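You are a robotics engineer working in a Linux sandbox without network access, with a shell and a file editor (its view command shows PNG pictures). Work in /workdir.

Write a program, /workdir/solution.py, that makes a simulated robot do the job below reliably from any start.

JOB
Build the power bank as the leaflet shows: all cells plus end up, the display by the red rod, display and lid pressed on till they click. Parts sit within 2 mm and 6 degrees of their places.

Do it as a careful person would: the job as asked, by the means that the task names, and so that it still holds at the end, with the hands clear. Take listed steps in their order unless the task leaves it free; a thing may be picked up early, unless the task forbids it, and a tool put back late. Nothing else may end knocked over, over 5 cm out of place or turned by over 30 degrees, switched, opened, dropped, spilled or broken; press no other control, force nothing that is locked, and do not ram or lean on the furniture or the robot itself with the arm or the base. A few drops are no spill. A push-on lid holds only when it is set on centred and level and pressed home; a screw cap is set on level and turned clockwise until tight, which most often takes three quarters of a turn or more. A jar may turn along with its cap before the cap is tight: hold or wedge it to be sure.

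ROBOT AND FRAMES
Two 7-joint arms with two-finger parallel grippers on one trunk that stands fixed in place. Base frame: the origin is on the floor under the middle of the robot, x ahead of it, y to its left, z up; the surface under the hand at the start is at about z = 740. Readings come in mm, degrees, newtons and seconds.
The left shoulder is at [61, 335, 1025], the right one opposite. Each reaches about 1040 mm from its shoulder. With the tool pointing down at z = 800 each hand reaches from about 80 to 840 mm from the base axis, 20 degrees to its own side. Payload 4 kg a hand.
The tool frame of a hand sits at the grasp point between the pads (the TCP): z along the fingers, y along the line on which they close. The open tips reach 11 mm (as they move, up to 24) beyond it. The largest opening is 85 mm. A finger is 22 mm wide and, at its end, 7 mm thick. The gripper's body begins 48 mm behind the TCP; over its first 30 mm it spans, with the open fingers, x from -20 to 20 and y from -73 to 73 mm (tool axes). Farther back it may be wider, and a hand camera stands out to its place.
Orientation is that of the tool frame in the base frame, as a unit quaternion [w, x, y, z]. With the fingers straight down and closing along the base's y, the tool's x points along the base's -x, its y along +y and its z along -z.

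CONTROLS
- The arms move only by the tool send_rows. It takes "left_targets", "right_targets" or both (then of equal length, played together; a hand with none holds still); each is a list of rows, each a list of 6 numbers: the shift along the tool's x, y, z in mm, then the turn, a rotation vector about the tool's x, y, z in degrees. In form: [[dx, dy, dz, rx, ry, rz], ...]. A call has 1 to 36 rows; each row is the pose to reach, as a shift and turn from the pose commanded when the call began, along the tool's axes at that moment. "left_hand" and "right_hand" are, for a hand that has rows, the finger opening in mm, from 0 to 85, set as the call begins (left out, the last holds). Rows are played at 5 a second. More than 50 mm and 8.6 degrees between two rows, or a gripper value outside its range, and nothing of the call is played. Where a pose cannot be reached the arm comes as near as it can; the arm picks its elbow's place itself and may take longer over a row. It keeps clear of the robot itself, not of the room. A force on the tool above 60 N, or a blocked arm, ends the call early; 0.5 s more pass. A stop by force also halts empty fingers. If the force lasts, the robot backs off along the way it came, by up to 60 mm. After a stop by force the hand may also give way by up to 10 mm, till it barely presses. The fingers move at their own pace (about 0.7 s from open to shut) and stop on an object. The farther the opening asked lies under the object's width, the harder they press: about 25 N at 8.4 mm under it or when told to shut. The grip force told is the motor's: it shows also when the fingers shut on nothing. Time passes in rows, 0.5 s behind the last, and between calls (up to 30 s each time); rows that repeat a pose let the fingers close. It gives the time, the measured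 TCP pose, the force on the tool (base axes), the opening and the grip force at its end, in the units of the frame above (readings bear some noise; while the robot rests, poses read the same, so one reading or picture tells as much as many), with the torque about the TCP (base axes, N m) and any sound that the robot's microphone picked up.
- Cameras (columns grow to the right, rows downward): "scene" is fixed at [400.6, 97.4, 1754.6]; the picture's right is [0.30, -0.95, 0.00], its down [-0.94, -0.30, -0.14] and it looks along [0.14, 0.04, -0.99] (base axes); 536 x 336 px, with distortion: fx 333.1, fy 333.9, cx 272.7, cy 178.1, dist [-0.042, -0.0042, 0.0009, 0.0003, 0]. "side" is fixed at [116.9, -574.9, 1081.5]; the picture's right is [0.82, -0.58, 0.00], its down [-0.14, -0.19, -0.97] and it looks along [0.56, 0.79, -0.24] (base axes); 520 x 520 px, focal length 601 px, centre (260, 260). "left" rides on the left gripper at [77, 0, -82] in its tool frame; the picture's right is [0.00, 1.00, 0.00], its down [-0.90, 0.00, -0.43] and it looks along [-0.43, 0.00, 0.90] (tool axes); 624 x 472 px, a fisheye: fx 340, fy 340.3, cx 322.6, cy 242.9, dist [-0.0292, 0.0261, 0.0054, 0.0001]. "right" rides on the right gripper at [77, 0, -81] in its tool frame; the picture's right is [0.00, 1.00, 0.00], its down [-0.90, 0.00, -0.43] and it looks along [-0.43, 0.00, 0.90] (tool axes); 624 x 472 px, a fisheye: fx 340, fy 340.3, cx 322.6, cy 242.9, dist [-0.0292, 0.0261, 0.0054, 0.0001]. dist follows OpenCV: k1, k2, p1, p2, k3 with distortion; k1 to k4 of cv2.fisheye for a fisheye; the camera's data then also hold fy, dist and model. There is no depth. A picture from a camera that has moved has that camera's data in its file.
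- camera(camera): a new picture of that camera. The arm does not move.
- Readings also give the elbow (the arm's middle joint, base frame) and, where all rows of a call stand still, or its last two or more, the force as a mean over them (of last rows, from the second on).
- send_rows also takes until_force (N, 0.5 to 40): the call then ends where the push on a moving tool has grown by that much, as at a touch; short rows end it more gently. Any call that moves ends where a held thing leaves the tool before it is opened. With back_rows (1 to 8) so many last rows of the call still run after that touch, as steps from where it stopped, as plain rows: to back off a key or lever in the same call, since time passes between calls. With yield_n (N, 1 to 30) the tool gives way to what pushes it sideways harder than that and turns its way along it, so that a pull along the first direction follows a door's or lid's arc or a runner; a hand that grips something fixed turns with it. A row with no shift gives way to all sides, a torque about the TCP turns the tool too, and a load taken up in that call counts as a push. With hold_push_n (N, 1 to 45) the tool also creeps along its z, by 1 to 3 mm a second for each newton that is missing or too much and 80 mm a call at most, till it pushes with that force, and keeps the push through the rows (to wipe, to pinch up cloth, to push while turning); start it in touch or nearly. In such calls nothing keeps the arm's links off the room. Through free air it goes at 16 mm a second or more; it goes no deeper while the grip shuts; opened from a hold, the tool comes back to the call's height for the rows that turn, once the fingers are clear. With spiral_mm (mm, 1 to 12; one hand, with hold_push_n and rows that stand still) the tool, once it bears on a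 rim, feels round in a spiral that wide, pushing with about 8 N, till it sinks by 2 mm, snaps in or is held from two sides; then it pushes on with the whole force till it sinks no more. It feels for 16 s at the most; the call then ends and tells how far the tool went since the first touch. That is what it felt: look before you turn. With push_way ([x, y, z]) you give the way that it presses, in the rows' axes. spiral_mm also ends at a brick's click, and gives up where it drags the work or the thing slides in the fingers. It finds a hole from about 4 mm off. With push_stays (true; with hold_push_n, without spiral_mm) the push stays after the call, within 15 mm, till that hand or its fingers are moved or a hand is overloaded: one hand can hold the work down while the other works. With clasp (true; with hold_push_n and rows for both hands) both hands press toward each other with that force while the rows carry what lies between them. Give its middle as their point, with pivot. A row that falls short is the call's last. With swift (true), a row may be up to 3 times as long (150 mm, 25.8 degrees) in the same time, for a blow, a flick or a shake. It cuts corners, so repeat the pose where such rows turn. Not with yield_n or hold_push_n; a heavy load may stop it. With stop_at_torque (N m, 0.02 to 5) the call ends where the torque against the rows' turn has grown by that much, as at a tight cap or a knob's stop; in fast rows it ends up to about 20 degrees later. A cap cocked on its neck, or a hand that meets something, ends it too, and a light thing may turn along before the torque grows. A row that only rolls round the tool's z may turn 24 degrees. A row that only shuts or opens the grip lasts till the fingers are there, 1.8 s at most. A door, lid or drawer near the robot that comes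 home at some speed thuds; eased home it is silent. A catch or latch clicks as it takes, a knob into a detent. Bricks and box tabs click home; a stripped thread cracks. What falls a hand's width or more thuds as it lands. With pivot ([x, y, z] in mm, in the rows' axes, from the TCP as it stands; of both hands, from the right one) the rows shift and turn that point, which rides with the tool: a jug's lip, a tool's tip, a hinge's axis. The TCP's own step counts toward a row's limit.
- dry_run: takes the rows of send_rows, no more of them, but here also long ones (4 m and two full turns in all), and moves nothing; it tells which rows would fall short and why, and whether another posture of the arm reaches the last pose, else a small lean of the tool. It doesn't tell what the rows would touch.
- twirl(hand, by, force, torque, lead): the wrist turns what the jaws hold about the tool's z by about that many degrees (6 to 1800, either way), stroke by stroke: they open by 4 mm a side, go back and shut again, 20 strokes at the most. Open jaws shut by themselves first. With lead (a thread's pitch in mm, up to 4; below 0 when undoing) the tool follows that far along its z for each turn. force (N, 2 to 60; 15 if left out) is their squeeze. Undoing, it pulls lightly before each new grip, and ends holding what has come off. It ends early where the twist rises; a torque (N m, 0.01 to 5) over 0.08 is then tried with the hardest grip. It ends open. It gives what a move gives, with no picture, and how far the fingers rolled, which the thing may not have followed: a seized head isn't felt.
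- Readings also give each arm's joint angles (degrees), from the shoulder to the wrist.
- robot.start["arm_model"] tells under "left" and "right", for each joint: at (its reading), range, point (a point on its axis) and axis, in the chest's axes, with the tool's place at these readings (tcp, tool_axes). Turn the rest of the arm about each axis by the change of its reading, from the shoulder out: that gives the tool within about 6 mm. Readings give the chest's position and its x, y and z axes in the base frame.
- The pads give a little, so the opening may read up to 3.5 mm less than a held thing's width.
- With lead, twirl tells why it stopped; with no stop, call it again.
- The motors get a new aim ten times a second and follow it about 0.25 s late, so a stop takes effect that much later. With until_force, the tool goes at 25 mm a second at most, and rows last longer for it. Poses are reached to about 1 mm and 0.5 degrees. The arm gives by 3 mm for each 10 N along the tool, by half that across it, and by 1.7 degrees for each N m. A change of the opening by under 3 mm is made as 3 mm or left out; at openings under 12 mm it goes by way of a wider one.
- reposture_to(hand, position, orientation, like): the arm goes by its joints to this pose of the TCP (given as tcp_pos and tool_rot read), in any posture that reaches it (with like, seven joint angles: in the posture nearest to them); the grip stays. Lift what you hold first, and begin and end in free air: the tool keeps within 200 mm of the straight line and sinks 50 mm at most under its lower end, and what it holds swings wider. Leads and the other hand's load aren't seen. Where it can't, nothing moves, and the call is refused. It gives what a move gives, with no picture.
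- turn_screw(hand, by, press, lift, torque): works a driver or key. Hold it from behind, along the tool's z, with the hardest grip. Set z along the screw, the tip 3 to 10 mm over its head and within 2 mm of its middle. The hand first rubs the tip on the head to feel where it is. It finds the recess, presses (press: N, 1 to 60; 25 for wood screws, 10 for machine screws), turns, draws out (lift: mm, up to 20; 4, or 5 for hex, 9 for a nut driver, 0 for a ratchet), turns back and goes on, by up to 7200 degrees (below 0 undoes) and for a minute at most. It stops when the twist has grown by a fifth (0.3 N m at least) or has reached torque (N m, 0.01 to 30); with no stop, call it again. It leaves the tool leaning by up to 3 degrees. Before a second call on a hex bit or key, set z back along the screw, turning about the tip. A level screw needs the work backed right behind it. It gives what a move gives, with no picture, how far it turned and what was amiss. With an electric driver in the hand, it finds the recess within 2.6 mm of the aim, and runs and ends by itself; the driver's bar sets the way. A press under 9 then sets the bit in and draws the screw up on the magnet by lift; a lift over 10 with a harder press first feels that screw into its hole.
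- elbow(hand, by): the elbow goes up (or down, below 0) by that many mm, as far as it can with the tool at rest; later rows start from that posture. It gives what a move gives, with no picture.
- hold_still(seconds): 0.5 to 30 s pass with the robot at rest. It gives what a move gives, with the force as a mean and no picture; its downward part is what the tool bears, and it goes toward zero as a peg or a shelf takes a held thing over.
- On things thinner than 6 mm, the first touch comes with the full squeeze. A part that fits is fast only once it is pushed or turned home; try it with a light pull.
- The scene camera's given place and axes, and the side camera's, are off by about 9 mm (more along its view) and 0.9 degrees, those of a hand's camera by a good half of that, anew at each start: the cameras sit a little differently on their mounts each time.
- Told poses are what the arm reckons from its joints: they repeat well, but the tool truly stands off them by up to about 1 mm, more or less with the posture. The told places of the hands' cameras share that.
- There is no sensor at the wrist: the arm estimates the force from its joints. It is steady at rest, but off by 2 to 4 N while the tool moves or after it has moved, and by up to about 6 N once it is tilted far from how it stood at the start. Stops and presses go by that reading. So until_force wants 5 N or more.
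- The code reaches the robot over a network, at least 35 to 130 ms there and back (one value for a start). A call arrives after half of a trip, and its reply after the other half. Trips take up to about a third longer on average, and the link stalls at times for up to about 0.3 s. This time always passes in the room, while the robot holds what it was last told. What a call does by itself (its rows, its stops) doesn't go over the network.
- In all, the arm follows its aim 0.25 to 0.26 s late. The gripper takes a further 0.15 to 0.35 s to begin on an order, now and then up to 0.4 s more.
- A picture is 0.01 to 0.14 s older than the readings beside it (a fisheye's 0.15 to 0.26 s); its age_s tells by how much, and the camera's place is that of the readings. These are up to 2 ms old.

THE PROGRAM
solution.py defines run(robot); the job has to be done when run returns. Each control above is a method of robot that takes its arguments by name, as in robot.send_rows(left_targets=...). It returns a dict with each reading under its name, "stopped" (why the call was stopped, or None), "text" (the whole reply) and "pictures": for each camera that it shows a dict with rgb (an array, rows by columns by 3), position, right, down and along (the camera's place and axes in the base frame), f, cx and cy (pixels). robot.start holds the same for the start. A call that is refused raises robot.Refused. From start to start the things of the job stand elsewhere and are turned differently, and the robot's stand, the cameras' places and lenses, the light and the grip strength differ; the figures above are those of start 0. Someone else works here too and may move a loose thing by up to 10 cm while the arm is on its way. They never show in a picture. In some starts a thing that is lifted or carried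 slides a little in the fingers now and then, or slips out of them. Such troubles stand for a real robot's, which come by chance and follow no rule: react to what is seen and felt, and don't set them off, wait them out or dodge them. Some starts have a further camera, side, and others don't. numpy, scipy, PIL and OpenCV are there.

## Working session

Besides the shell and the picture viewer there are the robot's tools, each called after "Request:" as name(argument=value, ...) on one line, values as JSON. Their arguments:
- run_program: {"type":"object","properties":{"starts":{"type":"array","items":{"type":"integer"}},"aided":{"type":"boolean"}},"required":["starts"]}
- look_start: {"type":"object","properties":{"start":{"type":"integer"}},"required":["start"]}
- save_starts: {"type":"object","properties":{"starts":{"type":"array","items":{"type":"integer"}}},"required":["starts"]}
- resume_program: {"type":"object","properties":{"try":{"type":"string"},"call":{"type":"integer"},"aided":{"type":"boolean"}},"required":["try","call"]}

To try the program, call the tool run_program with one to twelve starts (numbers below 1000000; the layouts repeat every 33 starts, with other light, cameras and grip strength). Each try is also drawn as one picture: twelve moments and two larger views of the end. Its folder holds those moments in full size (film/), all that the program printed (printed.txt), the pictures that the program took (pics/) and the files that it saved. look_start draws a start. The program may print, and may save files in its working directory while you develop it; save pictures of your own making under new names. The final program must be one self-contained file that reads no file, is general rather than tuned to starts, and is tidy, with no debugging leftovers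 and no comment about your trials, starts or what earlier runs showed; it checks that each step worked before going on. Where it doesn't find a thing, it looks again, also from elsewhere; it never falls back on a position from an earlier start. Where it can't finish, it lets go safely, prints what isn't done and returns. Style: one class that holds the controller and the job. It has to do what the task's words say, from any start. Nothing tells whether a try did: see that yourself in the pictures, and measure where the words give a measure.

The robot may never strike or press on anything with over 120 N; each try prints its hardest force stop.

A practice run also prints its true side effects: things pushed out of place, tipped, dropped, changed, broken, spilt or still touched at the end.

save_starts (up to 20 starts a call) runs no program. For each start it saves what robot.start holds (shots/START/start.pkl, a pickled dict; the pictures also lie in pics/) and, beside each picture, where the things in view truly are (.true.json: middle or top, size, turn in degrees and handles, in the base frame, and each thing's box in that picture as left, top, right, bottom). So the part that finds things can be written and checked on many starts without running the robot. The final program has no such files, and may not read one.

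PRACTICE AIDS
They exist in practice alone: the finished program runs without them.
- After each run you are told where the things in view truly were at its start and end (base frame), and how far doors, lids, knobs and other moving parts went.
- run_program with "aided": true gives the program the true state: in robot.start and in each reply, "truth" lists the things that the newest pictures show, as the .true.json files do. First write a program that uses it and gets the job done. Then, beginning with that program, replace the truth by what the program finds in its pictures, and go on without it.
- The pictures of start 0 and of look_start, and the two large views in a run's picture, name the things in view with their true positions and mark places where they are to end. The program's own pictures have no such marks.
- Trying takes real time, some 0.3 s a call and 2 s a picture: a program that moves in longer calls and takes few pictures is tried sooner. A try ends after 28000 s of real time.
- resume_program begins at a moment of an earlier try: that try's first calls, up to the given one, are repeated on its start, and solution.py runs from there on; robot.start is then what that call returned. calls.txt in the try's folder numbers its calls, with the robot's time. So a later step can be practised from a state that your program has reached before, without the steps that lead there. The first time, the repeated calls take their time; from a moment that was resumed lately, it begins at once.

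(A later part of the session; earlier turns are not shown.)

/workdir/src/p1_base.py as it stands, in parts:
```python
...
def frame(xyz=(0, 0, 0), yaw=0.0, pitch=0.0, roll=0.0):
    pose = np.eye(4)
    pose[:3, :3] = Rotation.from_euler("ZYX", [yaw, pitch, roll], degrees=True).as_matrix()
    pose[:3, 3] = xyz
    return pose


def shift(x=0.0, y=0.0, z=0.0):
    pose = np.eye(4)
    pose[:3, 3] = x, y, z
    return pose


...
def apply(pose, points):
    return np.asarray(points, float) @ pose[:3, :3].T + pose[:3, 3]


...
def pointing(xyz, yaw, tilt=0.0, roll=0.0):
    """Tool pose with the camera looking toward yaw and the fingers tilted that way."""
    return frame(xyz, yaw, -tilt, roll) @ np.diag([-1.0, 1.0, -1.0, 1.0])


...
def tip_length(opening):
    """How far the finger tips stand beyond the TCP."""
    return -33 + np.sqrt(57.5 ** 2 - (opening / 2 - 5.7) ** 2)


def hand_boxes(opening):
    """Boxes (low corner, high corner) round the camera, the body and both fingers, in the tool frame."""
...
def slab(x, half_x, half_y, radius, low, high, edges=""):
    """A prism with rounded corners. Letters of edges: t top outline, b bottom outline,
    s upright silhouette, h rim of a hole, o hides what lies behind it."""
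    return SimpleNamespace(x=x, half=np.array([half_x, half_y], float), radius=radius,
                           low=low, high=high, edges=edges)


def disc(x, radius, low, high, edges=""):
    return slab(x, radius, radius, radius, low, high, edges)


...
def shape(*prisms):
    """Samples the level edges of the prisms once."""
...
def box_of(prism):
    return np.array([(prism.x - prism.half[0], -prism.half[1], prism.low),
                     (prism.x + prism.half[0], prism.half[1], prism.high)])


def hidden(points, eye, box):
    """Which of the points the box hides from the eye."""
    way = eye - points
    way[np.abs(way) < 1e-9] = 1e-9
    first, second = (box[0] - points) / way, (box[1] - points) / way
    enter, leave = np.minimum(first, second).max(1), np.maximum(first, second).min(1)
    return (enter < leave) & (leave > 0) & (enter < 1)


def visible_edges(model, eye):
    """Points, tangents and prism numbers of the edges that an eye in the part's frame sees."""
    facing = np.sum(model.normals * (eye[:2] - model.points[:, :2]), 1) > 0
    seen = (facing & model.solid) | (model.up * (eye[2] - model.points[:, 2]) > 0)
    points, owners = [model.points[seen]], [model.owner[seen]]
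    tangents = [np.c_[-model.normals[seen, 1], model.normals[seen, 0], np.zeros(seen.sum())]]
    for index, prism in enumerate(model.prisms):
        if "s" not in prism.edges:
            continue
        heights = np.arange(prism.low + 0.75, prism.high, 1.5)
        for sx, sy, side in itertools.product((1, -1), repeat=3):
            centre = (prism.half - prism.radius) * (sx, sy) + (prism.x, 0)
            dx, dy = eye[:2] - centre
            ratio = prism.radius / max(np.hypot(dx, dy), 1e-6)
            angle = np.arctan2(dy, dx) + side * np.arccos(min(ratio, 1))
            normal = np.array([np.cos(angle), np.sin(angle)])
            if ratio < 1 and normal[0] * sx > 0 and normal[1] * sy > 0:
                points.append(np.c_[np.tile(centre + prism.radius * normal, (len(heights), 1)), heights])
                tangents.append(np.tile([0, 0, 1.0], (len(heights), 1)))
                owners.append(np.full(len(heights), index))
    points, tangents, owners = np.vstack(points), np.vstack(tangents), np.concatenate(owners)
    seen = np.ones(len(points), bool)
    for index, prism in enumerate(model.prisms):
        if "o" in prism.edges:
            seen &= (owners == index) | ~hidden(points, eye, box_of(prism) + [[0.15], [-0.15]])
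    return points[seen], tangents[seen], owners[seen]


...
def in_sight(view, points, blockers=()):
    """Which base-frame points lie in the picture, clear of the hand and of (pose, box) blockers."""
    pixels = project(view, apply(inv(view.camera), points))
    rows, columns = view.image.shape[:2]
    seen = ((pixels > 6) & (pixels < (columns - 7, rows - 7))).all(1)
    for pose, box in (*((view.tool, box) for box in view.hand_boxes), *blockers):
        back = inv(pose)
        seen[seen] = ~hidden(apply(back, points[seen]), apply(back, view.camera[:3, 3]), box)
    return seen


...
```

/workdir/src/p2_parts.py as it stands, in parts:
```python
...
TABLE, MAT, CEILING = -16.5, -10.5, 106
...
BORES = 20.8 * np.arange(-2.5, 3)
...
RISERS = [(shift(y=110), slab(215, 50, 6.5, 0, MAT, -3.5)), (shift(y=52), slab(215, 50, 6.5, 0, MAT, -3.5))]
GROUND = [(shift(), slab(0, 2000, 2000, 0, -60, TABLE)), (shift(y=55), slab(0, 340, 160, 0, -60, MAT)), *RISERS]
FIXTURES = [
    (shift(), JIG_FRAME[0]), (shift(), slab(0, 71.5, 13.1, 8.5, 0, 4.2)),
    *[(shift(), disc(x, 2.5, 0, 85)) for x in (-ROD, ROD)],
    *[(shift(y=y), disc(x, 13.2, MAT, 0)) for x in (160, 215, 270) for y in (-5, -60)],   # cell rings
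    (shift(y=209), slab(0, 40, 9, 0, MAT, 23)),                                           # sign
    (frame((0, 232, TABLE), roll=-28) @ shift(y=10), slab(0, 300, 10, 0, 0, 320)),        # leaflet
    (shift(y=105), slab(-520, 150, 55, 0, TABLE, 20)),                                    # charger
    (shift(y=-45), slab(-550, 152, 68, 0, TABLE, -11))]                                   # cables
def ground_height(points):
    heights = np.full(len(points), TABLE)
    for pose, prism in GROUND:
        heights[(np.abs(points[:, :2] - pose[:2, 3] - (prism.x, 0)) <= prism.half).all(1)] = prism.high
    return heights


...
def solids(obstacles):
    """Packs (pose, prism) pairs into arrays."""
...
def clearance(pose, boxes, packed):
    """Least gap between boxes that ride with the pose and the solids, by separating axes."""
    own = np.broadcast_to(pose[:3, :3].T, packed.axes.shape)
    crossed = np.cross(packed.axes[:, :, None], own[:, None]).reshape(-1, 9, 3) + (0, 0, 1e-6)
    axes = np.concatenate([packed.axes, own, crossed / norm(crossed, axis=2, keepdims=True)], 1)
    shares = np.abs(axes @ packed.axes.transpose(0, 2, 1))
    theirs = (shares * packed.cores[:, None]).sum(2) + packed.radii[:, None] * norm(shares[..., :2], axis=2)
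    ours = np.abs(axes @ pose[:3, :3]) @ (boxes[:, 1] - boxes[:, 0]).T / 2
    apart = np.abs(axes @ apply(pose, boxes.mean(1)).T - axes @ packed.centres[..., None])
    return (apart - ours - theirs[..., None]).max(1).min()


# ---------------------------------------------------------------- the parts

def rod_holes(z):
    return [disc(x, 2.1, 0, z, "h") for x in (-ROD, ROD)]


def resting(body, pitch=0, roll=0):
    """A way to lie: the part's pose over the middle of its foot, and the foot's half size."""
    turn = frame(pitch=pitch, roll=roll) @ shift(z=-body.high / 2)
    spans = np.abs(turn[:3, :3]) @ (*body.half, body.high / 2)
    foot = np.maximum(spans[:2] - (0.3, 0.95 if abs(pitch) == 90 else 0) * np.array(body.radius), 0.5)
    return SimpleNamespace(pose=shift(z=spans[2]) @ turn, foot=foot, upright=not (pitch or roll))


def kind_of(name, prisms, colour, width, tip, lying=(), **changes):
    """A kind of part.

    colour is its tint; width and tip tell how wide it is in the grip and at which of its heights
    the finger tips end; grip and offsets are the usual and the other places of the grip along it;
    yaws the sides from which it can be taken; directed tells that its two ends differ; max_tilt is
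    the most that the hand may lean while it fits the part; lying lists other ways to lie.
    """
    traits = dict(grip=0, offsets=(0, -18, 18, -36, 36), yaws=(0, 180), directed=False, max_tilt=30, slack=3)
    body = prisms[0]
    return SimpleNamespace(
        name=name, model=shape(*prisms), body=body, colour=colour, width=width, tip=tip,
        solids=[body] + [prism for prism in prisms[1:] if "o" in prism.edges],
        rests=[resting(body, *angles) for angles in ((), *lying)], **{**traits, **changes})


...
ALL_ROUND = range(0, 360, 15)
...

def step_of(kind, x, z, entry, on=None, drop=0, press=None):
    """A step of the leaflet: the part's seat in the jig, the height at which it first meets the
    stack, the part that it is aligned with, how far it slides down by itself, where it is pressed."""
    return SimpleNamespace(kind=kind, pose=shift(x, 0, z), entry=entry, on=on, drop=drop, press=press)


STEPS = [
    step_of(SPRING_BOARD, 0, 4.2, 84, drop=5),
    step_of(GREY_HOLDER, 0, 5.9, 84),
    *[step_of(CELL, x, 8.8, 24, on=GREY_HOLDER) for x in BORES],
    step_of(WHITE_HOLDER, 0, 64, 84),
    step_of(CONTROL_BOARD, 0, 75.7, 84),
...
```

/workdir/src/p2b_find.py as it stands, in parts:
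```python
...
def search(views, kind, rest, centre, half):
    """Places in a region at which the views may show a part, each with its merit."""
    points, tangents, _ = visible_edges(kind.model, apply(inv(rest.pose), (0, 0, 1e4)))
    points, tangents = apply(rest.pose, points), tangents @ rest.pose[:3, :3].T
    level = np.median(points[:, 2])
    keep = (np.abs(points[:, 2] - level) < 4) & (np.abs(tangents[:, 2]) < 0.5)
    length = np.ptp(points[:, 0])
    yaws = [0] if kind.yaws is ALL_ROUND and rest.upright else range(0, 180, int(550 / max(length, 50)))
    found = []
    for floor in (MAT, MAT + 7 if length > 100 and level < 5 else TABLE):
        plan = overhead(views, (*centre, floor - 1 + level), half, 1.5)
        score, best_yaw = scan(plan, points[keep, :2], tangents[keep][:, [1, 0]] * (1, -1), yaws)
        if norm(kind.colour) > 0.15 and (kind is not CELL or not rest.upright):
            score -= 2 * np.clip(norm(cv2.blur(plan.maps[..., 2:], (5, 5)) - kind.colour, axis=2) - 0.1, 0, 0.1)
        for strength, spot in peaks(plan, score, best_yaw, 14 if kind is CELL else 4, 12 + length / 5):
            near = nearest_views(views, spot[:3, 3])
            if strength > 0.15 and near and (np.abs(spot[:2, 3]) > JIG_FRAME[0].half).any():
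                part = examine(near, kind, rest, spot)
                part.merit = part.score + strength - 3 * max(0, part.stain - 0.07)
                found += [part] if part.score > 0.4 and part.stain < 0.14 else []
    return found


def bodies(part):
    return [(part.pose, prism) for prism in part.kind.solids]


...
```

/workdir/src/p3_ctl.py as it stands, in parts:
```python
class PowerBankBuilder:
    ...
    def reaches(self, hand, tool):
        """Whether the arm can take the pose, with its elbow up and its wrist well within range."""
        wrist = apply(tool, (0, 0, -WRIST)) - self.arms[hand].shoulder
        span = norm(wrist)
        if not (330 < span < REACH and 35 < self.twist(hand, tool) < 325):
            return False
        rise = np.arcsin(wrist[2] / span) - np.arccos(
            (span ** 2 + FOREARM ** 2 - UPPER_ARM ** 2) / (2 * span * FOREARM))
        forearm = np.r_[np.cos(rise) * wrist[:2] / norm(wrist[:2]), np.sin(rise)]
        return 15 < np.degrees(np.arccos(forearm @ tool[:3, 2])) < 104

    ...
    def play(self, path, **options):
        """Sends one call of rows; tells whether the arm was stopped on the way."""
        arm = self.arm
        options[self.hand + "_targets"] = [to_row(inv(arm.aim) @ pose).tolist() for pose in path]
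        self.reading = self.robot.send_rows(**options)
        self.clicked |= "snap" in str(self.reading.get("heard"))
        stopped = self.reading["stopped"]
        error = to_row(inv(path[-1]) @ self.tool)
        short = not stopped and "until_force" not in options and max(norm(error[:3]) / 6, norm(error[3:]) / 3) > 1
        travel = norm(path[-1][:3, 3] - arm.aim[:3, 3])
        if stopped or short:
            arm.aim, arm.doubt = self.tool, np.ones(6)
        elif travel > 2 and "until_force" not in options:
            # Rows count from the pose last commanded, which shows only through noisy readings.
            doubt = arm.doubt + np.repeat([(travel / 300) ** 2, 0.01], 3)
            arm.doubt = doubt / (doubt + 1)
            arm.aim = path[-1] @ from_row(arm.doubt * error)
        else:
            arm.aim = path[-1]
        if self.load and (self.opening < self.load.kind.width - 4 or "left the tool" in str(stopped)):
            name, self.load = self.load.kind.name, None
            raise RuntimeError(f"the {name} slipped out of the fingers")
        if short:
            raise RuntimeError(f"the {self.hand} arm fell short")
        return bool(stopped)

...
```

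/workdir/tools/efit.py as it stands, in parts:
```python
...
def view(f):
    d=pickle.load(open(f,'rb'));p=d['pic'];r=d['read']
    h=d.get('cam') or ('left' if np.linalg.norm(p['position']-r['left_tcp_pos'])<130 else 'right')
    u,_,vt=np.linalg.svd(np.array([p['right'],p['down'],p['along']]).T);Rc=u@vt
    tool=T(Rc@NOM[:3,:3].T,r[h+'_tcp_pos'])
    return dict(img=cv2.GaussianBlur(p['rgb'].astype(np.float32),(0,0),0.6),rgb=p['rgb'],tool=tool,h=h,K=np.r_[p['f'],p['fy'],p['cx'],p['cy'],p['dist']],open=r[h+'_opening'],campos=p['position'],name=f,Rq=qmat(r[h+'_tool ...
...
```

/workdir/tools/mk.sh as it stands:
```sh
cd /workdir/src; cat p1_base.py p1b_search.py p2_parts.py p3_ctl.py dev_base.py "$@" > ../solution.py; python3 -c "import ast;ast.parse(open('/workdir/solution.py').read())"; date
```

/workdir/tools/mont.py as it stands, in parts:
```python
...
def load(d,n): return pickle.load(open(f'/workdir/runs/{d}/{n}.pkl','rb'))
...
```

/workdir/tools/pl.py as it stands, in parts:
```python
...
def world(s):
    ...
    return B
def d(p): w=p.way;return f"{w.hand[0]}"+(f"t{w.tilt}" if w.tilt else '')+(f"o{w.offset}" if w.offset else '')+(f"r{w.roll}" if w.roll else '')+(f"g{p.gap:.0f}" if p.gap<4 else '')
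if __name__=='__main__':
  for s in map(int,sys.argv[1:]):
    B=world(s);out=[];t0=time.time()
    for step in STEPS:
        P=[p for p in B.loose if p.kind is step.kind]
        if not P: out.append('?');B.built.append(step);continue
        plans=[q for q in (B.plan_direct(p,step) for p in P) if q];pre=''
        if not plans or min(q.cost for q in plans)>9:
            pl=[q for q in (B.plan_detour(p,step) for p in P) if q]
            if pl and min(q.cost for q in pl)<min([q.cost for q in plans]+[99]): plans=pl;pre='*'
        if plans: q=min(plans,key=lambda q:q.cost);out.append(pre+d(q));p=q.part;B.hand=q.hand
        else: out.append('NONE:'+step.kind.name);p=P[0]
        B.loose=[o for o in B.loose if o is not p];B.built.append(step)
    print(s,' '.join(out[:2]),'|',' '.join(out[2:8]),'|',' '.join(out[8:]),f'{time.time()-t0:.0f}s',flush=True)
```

View /workdir/view/a.png

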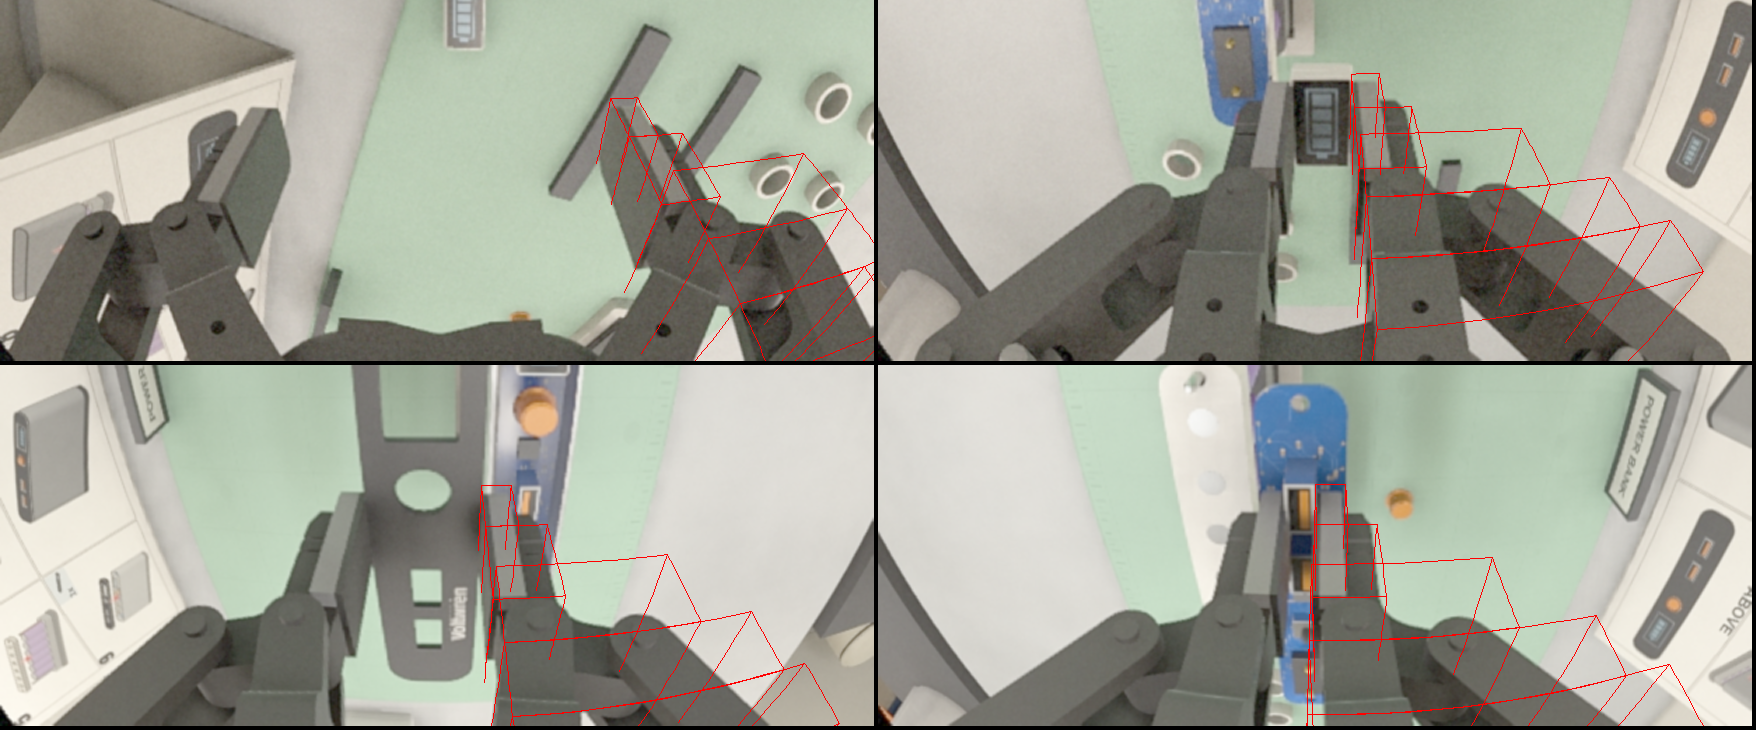

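```bash
cd /workdir/src; python3 - <<'E'
s=open('p1_base.py').read()
a=s.index("def hidden(");b=s.index("def visible_edges")
s=s[:a]+'''def hidden(points, eye, boxes):
    """Which of the points the boxes hide from the eye."""
    way = eye - points
    way[np.abs(way) < 1e-9] = 1e-9
    first, second = ((np.reshape(boxes, (-1, 2, 3))[:, corner, None] - points) / way for corner in (0, 1))
    enter, leave = np.minimum(first, second).max(2), np.maximum(first, second).min(2)
    return ((enter < leave) & (leave > 0) & (enter < 1)).any(0)


'''+s[b:]
s=s.replace('''    for pose, box in (*((view.tool, box) for box in view.hand_boxes), *blockers):
        back = inv(pose)
        seen[seen] = ~hidden(apply(back, points[seen]), apply(back, view.camera[:3, 3]), box)''','''    for pose, boxes in ((view.tool, view.hand_boxes), *blockers):
        back = inv(pose)
        seen[seen] = ~hidden(apply(back, points[seen]), apply(back, view.camera[:3, 3]), boxes)''')
open('p1_base.py','w').write(s)
s=open('p2_parts.py').read()
s=s.replace("slab(0, 300, 10, 0, 0, 320)","slab(-12, 252, 10, 0, 0, 320)").replace("frame((0, 232, TABLE)","frame((0, 236, TABLE)").replace("slab(-520, 150, 55, 0, TABLE, 20)","slab(-525, 150, 45, 0, TABLE, 20)").replace("(shift(y=105), slab(-525","(shift(y=98), slab(-525")
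a=s.index("def kind_of");b=s.index("def step_of")
s=s[:a]+'''def grip_of(width, tip, span, length, offsets=(0,), x=0, turn=0, max_tilt=30):
    """A way to take a part by two faces that are width apart and 2 * length long.

    tip is the usual height of the finger tips on the part and span the heights that they may have;
    x and turn place the grip, offsets move it along the faces; max_tilt is the most that the hand
    may lean while it fits the part, or None for a grip that only serves to move it.
    """
    return SimpleNamespace(width=width, tip=tip, span=span, length=length, offsets=offsets,
                           pose=frame((x, 0, 0), turn), max_tilt=max_tilt)


def kind_of(name, prisms, colour, grips, lying=(), directed=False):
    """A kind of part: colour is its tint, lying its other ways to lie; directed if its ends differ."""
    body = prisms[0]
    return SimpleNamespace(
        name=name, model=shape(*prisms), body=body, colour=colour, grips=grips, directed=directed,
        round=body.half[0] == body.radius, solids=[body] + [prism for prism in prisms[1:] if "o" in prism.edges],
        rests=[resting(body, *angles) for angles in ((), *lying)])


NEUTRAL = (-0.02, -0.03)
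ALONG = (0, -18, 18, -36, 36)
SPRING_BOARD = kind_of(
    "spring board", [slab(0, 70, 11, 7.4, 0, 1.6, "t"), *rod_holes(1.6), *[disc(x, 6.4, 0, 1.6, "h") for x in BORES]],
    (-0.11, -0.15), [grip_of(22, -3.5, (-5.8, -2), 60, ALONG)])
GREY_HOLDER = kind_of(
    "grey holder", [slab(0, 70.5, 12, 7.6, 0, 18, "tbs"), *rod_holes(18), *[disc(x, 9.5, 0, 18, "h") for x in BORES]],
    NEUTRAL, [grip_of(24, 5, (1.5, 11), 60, ALONG)])
CELL = kind_of(
    "cell", [disc(0, 9.1, 0, 65, "tbs"), disc(0, 7.4, 0, 65, "h")],
    (0.08, 0.15), [grip_of(18.2, 42, (20, 55), 0), grip_of(18.2, 26, (20, 55), 0, (-3, 3), max_tilt=None)], [(90, 0)])
WHITE_HOLDER = kind_of(
    "white holder", [slab(0, 70.5, 12, 7.55, 0, 12, "tbs"), *rod_holes(12), *[disc(x, 4.5, 0, 12, "h") for x in BORES]],
    NEUTRAL, [grip_of(24, 2, (1.5, 7), 60, ALONG)])
CONTROL_BOARD = kind_of(
    "control board", [slab(0, 70, 11, 7.4, 0, 1.6, "t"), *rod_holes(1.6),
                      *[slab(x, 7.4, 3.7, 0.2, 1.6, 13.3, "to") for x in (-44, -22)],
                      slab(12, 4.5, 4.5, 0.2, 1.6, 5.2, "to"), slab(42, 13, 5.9, 0.2, 1.6, 5.1, "tbo")],
    (-0.07, 0.16), [grip_of(7.4, 3.8, (2.8, 8), 17, (0, -11, 11), x=-33)], directed=True)
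DISPLAY = kind_of(
    "display", [slab(0, 15, 8, 0.3, 0, 8, "bs"), slab(0, 14.25, 7.15, 0.2, 0, 8, "h"),
                slab(-1.2, 10.75, 4.65, 0.2, 0, 8, "h"), slab(10.4, 1, 1.85, 0.2, 0, 8, "h"),
                *[slab(x, 1.85, 2.65, 0.2, 0, 8, "h") for x in (-8.25, -3.65, 0.9, 5.5)]],
    (-0.04, 0), [grip_of(16, 1.5, (1.2, 4), 14, (0, -8, 8), max_tilt=15),
                 grip_of(30, 1.3, (1.2, 4), 6, (0, -5, 5), turn=90, max_tilt=None)], directed=True)
BUTTON = kind_of(
    "button", [disc(0, 6, 1.5, 10.5, "tso"), disc(0, 7.3, 0, 1.5, "b")],
    (0.2, -0.17), [grip_of(12, 2.8, (2, 6), 0, (0, -6, 6), max_tilt=15),
                   grip_of(12, -3.5, (-4, 7.5), 0, (-2.5, 2.5), max_tilt=None)], [(96, 0)])
SLEEVE = kind_of(
    "sleeve", [slab(0, 73, 14.6, 10, 0, 88, "tbs"), slab(0, 71.5, 13.1, 8.5, 0, 88, "h")],
    (-0.05, -0.05), [grip_of(29.2, 63, (40, 75), 60, ALONG)], [(0, 90)])
LID = kind_of(
    "lid", [slab(0, 73, 14.55, 10.2, 6.5, 9, "tbo"), *[slab(x, 8, 4.2, 0.2, 0, 9, "h") for x in (-44, -22)],
            disc(12, 6.8, 0, 9, "h"), slab(42, 15.8, 8.6, 0.2, 0, 9, "h")],
    NEUTRAL, [grip_of(29, 4.5, (1.2, 4.5), 60, ALONG[:3], max_tilt=0),
              grip_of(29, 1.5, (1.2, 5), 60, ALONG, max_tilt=None)], directed=True)


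'''+s[b:]
open('p2_parts.py','w').write(s)
s=open('p2b_find.py').read()
s=s.replace("kind.yaws is ALL_ROUND and","kind.round and")
open('p2b_find.py','w').write(s)
s=open('p3_ctl.py').read()
s=s.replace("self.load.kind.width - 4","self.load.width - 4").replace("return 15 < np.degrees","return 10 < np.degrees")
open('p3_ctl.py','w').write(s)
E
cat > p2c_hold.py <<'E'


# ---------------------------------------------------------------- ways to hold a part

def holds(kind, final):
    """The ways to hold a kind of part, best first; if final, only those that can fit it."""
    ways = []
    for number, grip in enumerate(kind.grips):
        steepest = grip.max_tilt if final else 60
        for offset, tilt, roll in itertools.product(grip.offsets, range(-60, 61, 15), (0, -7, 7, -14, 14)):
            if steepest is None or abs(tilt) > steepest:
                continue
            sine, cosine = np.sin(np.radians(tilt)), np.cos(np.radians(tilt))
            height = grip.tip + 11 * abs(sine)
            contact = np.clip(offset - 11 * cosine * np.sign(tilt), -grip.length, grip.length)
            lowest = height + (contact - offset) * sine / cosine
            for opening in (grip.width + 14, grip.width + 8):
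                rise = max(0, grip.span[0] - grip.tip + (opening / 2 + 7) * abs(np.sin(np.radians(roll))))
                if lowest + rise > grip.span[1] or abs(contact - offset) > 11 * cosine + 0.1:
                    continue
                fingers = pointing((0, 0, 0), 0, tilt) @ shift(z=-tip_length(grip.width))
                cost = ((tilt / 15) ** 2 + max(tilt, 0) / 10 + abs(offset) / 9 + abs(roll) * 1.2 + number
                        + (opening < grip.width + 10))
                for yaw in range(0, 360, 15 if kind.round else 180):
                    facing = frame(yaw=yaw * kind.directed) @ shift(offset, 0, height)
                    ways.append(SimpleNamespace(
                        grip=grip, opening=opening, cost=cost, twin=frame(yaw=0 if kind.directed else yaw),
                        name=(number, offset, tilt, yaw * kind.directed), roll=roll,
                        tool=grip.pose @ facing @ shift(z=rise) @ fingers,
                        approach=grip.pose @ facing @ frame((0, 0, rise), roll=roll) @ fingers))
    return sorted(ways, key=lambda way: way.cost)
E
cat > p4_job.py <<'E'

    # ------------------------------------------------------------ planning

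    def obstacles(self, *without):
        parts = [part for part in self.loose + self.built if not any(part is other for other in without)]
        return [body for part in parts for body in bodies(part)] + FIXTURES

    def taking(self, part, hand, hold, things):
        """The plan to take a part with a hand in one way, or None if that can't be done."""
        tool = part.pose @ hold.twin @ hold.approach
        if tool[2, 2] > -0.55 or not all(self.reaches(hand, shift(z=z) @ tool) for z in (0, 15)):
            return None
        shapes = [hand_boxes(opening) for opening in (hold.opening, hold.grip.width)]
        gap = min(clearance(tool, boxes, things) for boxes in shapes)
        if gap < 1 or min(clearance(tool, boxes, GROUND_SOLIDS) for boxes in shapes) < 0.3:
            return None
        cost = hold.cost + max(0, 8 - gap) ** 2 / 6 + 0.5 * (hand != self.hand)
        return SimpleNamespace(part=part, hand=hand, hold=hold, cost=cost, gap=gap)

    def placing(self, kind, hand, hold, pose, lift, drop, things):
        """The pose, or its twin, to which a hand can bring a part that it holds in one way, or None.

        The part must be upright from lift above the pose on, and is let go at drop above it.
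        """
        for goal in (pose,) if kind.directed else (pose, pose @ frame(yaw=180)):
            if all(self.reaches(hand, shift(z=z) @ goal @ hold.tool) for z in (0, lift)):
                tool, boxes = shift(z=drop) @ goal @ hold.tool, hand_boxes(hold.grip.width + 9)
                if min(clearance(tool, boxes, packed) for packed in (things, GROUND_SOLIDS)) > 0.2:
                    return goal
        return None

    def plan_direct(self, part, step, *without):
        """The best plan to take a part straight to its seat, or None."""
        things, best, goals = solids(self.obstacles(part, *without)), None, {}
        lift = max(step.entry + 10, 80) - step.pose[2, 3]
        for hold, hand in itertools.product(holds(part.kind, True), self.arms):
            if best and hold.cost >= best.cost:
                break
            if (hand, hold.name) not in goals:
                goals[hand, hold.name] = self.placing(part.kind, hand, hold, step.pose, lift, step.drop, things)
            plan = goals[hand, hold.name] is not None and self.taking(part, hand, hold, things)
            if plan and (best is None or plan.cost < best.cost):
                best, plan.goal, plan.step = plan, goals[hand, hold.name], step
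        return best

    def free_spots(self, part):
        """Poses in which a part can be set down on the mat, the most open ones first."""
        things, box = solids(self.obstacles(part) + RISERS), box_of(part.kind.body)
        spots = [frame((x, y, MAT), yaw) for y in (100, -72, 65, 135, 30, -30) for x in (0, -90, 90, -180, -260)
                 for yaw in ((0, 45, 90, 135) if not part.kind.directed else range(0, 360, 45))]
        gaps = [min(clearance(spot, box[None], things), 60) for spot in spots]
        return [spot for gap, spot in sorted(zip(gaps, spots), key=lambda pair: -pair[0] // 15)
                if gap > 15 and (ground_height(apply(spot, 1.2 * box)) == MAT).all()]

    def plan_detour(self, part, *without):
        """The best plan to set a part down where it can be taken anew for its step, or None."""
        things, plans = solids(self.obstacles(part, *without)), []
        step = next(step for step in STEPS[len(self.built):] if step.kind is part.kind)
        takings = (self.taking(part, hand, hold, things)
                   for hold, hand in itertools.product(holds(part.kind, False), self.arms))
        takings = sorted(itertools.islice(filter(None, takings), 40), key=lambda plan: plan.cost)
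        for spot in self.free_spots(part)[:40] if takings else ():
            for plan in takings:
                drop = max(0, 0.8 - plan.hold.grip.tip)
                goal = self.placing(part.kind, plan.hand, plan.hold, spot, 15, drop, things)
                if goal is not None:
                    onward = self.plan_direct(SimpleNamespace(kind=part.kind, pose=goal), step, part)
                    if onward:
                        plans.append(SimpleNamespace(**{**vars(plan), "cost": plan.cost + onward.cost + 7},
                                                     goal=goal, drop=drop, step=None))
                    break
            if len(plans) == 6:
                break
        return cheapest(plans)

    def choose(self, step):
        """The next thing to do for a step: fit its part, move that part, or move one that is in the way."""
        parts = [part for part in self.loose if part.kind is step.kind]
        plans = [self.plan_direct(part, step) for part in parts]
        if not any(plan and plan.cost < 8 for plan in plans):
            plans += [self.plan_detour(part) for part in parts]
        if not any(plan and plan.cost < 14 for plan in plans):
            for part, other in itertools.product(parts, self.loose):
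                if other is not part and norm(other.pose[:2, 3] - part.pose[:2, 3]) < 170:
                    freed = self.plan_direct(part, step, other) or self.plan_detour(part, other)
                    aside = freed and freed.cost < 12 and self.plan_detour(other)
                    if aside:
                        aside.cost += freed.cost
                        plans.append(aside)
        return cheapest(plans)
E
cat >> p2c_hold.py <<'E'


def cheapest(plans):
    return min(filter(None, plans), key=lambda plan: plan.cost, default=None)
E
python3 - <<'E'
s=open('/workdir/src/p2_parts.py').read()
s=s.replace('''    return (apart - ours - theirs[..., None]).max(1).min()
''','''    return (apart - ours - theirs[..., None]).max(1).min()


GROUND_SOLIDS = solids(GROUND)
''')
open('/workdir/src/p2_parts.py','w').write(s)
s=open('/workdir/tools/pl.py').read()
a=s.index("def d(p)")
s=s[:a]+'''def d(p):
    n,o,t,y=p.hold.name;r=p.hold.roll
    return ('' if p.step else '*')+p.hand[0]+"'"*n+(f"t{t}" if t else '')+(f"o{o}" if o else '')+(f"r{r}" if r else '')+(f"g{p.gap:.0f}" if p.gap<4 else '')
if __name__=='__main__':
  for s in map(int,sys.argv[1:]):
    B=world(s);out=[];t0=time.time()
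    for step in STEPS:
        txt=''
        for k in range(4):
            q=B.choose(step)
            if not q: txt+='NONE:'+step.kind.name;p=[p for p in B.loose if p.kind is step.kind][0];break
            p=q.part;B.hand=q.hand;txt+=('' if p.kind is step.kind else p.kind.name)+d(q)
            if q.step: break
            p.pose=q.goal;p.rest=p.kind.rests[0];txt+='>'
        out.append(txt);B.loose=[o for o in B.loose if o is not p];B.built.append(step)
    print(s,' '.join(out[:2]),'|',' '.join(out[2:8]),'|',' '.join(out[8:]),f'{time.time()-t0:.0f}s',flush=True)
'''
open('/workdir/tools/pl.py','w').write(s)
E
cd ../tools; time python3 -W ignore pl.py $(seq 0 32)
```

```text
0 r l | l l l l l l | l l rr-7 l l l 2s
1 r sleeve*l>NONE:grey holder | l l l l l *rt-60>l | l l ro8r7 l l l 8s
2 r l | l l l l l *lt-45>l | l l r r lr-7 l 3s
3 r lo-36 | l l l l l l | l l r r l l 1s
4 l lt-15o18 | l l l l l *lt-45>l | l l rt-15 l l l 2s
5 rt-15o18 sleeve*l>NONE:grey holder | l l l l l lt-15 | l lt-15o11 *r't-15>l l l l 8s
6 r l | l l l l l l | l l r lt-15 l l 1s
7 rt-15 l | l l l l l lt-15 | l lt-15 *rt-15>lt-15 rt-15 l l 2s
8 r l | l l l l l r | l rt-30 r ro-6 NONE:sleeve l 2s
9 rt-15o18 l | l l l l l l | lt-15o18 lt-15 rt-15r7 l l l 2s
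10 r l | l l l l l l | l *lt-45g4>l *rt-15>l r l l 2s
11 r l | l l l l l l | l lt-15 r rt-15 l l 1s
12 rt-15o18 lt-15o18 | l l l l l l | l lt-15o11r7 rt-15r7 l lr-7 l 2s
13 r lo-36 | l l l r r r | l rt-15r14 rt-15 r lt-15 l 2s
14 r l | l l l l l r | l lt-30 r rt-15 l l 1s
  settle 15 cell 0 [np.float64(18.9)]
15 r l | l l l l r r | l l ro8 r lt-15 l 2s
16 r l | l l l l l r | l l r r l l 2s
17 r lo-18 | l l l l l r | l l *rt-15>l r l l 2s
18 l l | l l l l l l | l rt-30 lt-15r-7 l lt-15 l 2s
19 r l | l l l l l l | l l *rt-30>l l l l 2s
20 r l | l l l l l l | l l r r l l 1s
21 r l | l l l l l l | l l r l l l 1s
22 r lt-15 | l l l lt-15 r r | l lt-30 rr-7 ro6 lt-15 l 2s
23 r l | l l l l r r | l l ro8 lt-15 l l 2s
24 rt-15 *lt-15o36>l | l l l l lt-15 lt-15 | l lt-15 *rt-15>lt-15 lt-15 l l 2s
25 r l | l l l l l l | l l *rt-15>l r l l 2s
26 rt-15o18 l | l l l l l l | l rt-30 *rt-15o8>l l lr-7 l 2s
27 rt-15 l | l l l l l l | l l rt-15 l l l 1s
28 rt-15o18 l | l l l l l l | l lt-30 *l't-45>l rt-15 l l 2s
29 rt-15o18 l | l l l l l *lt-45>l | l rt-30o11 rt-15r-7 lt-15 lt-15 l 2s
30 r lo36g2 | l l l l l l | l *rt-15>l r l l l 2s
31 rt-15o18 l | l l l l l l | l l *r't-15>l l lr-7 l 2s
32 l l | l l l l l *lt-45>l | lt-15o18 l rt-15 NONE:button l l 2s
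real	1m13.364s
user	1m13.281s
sys	0m0.132s
```

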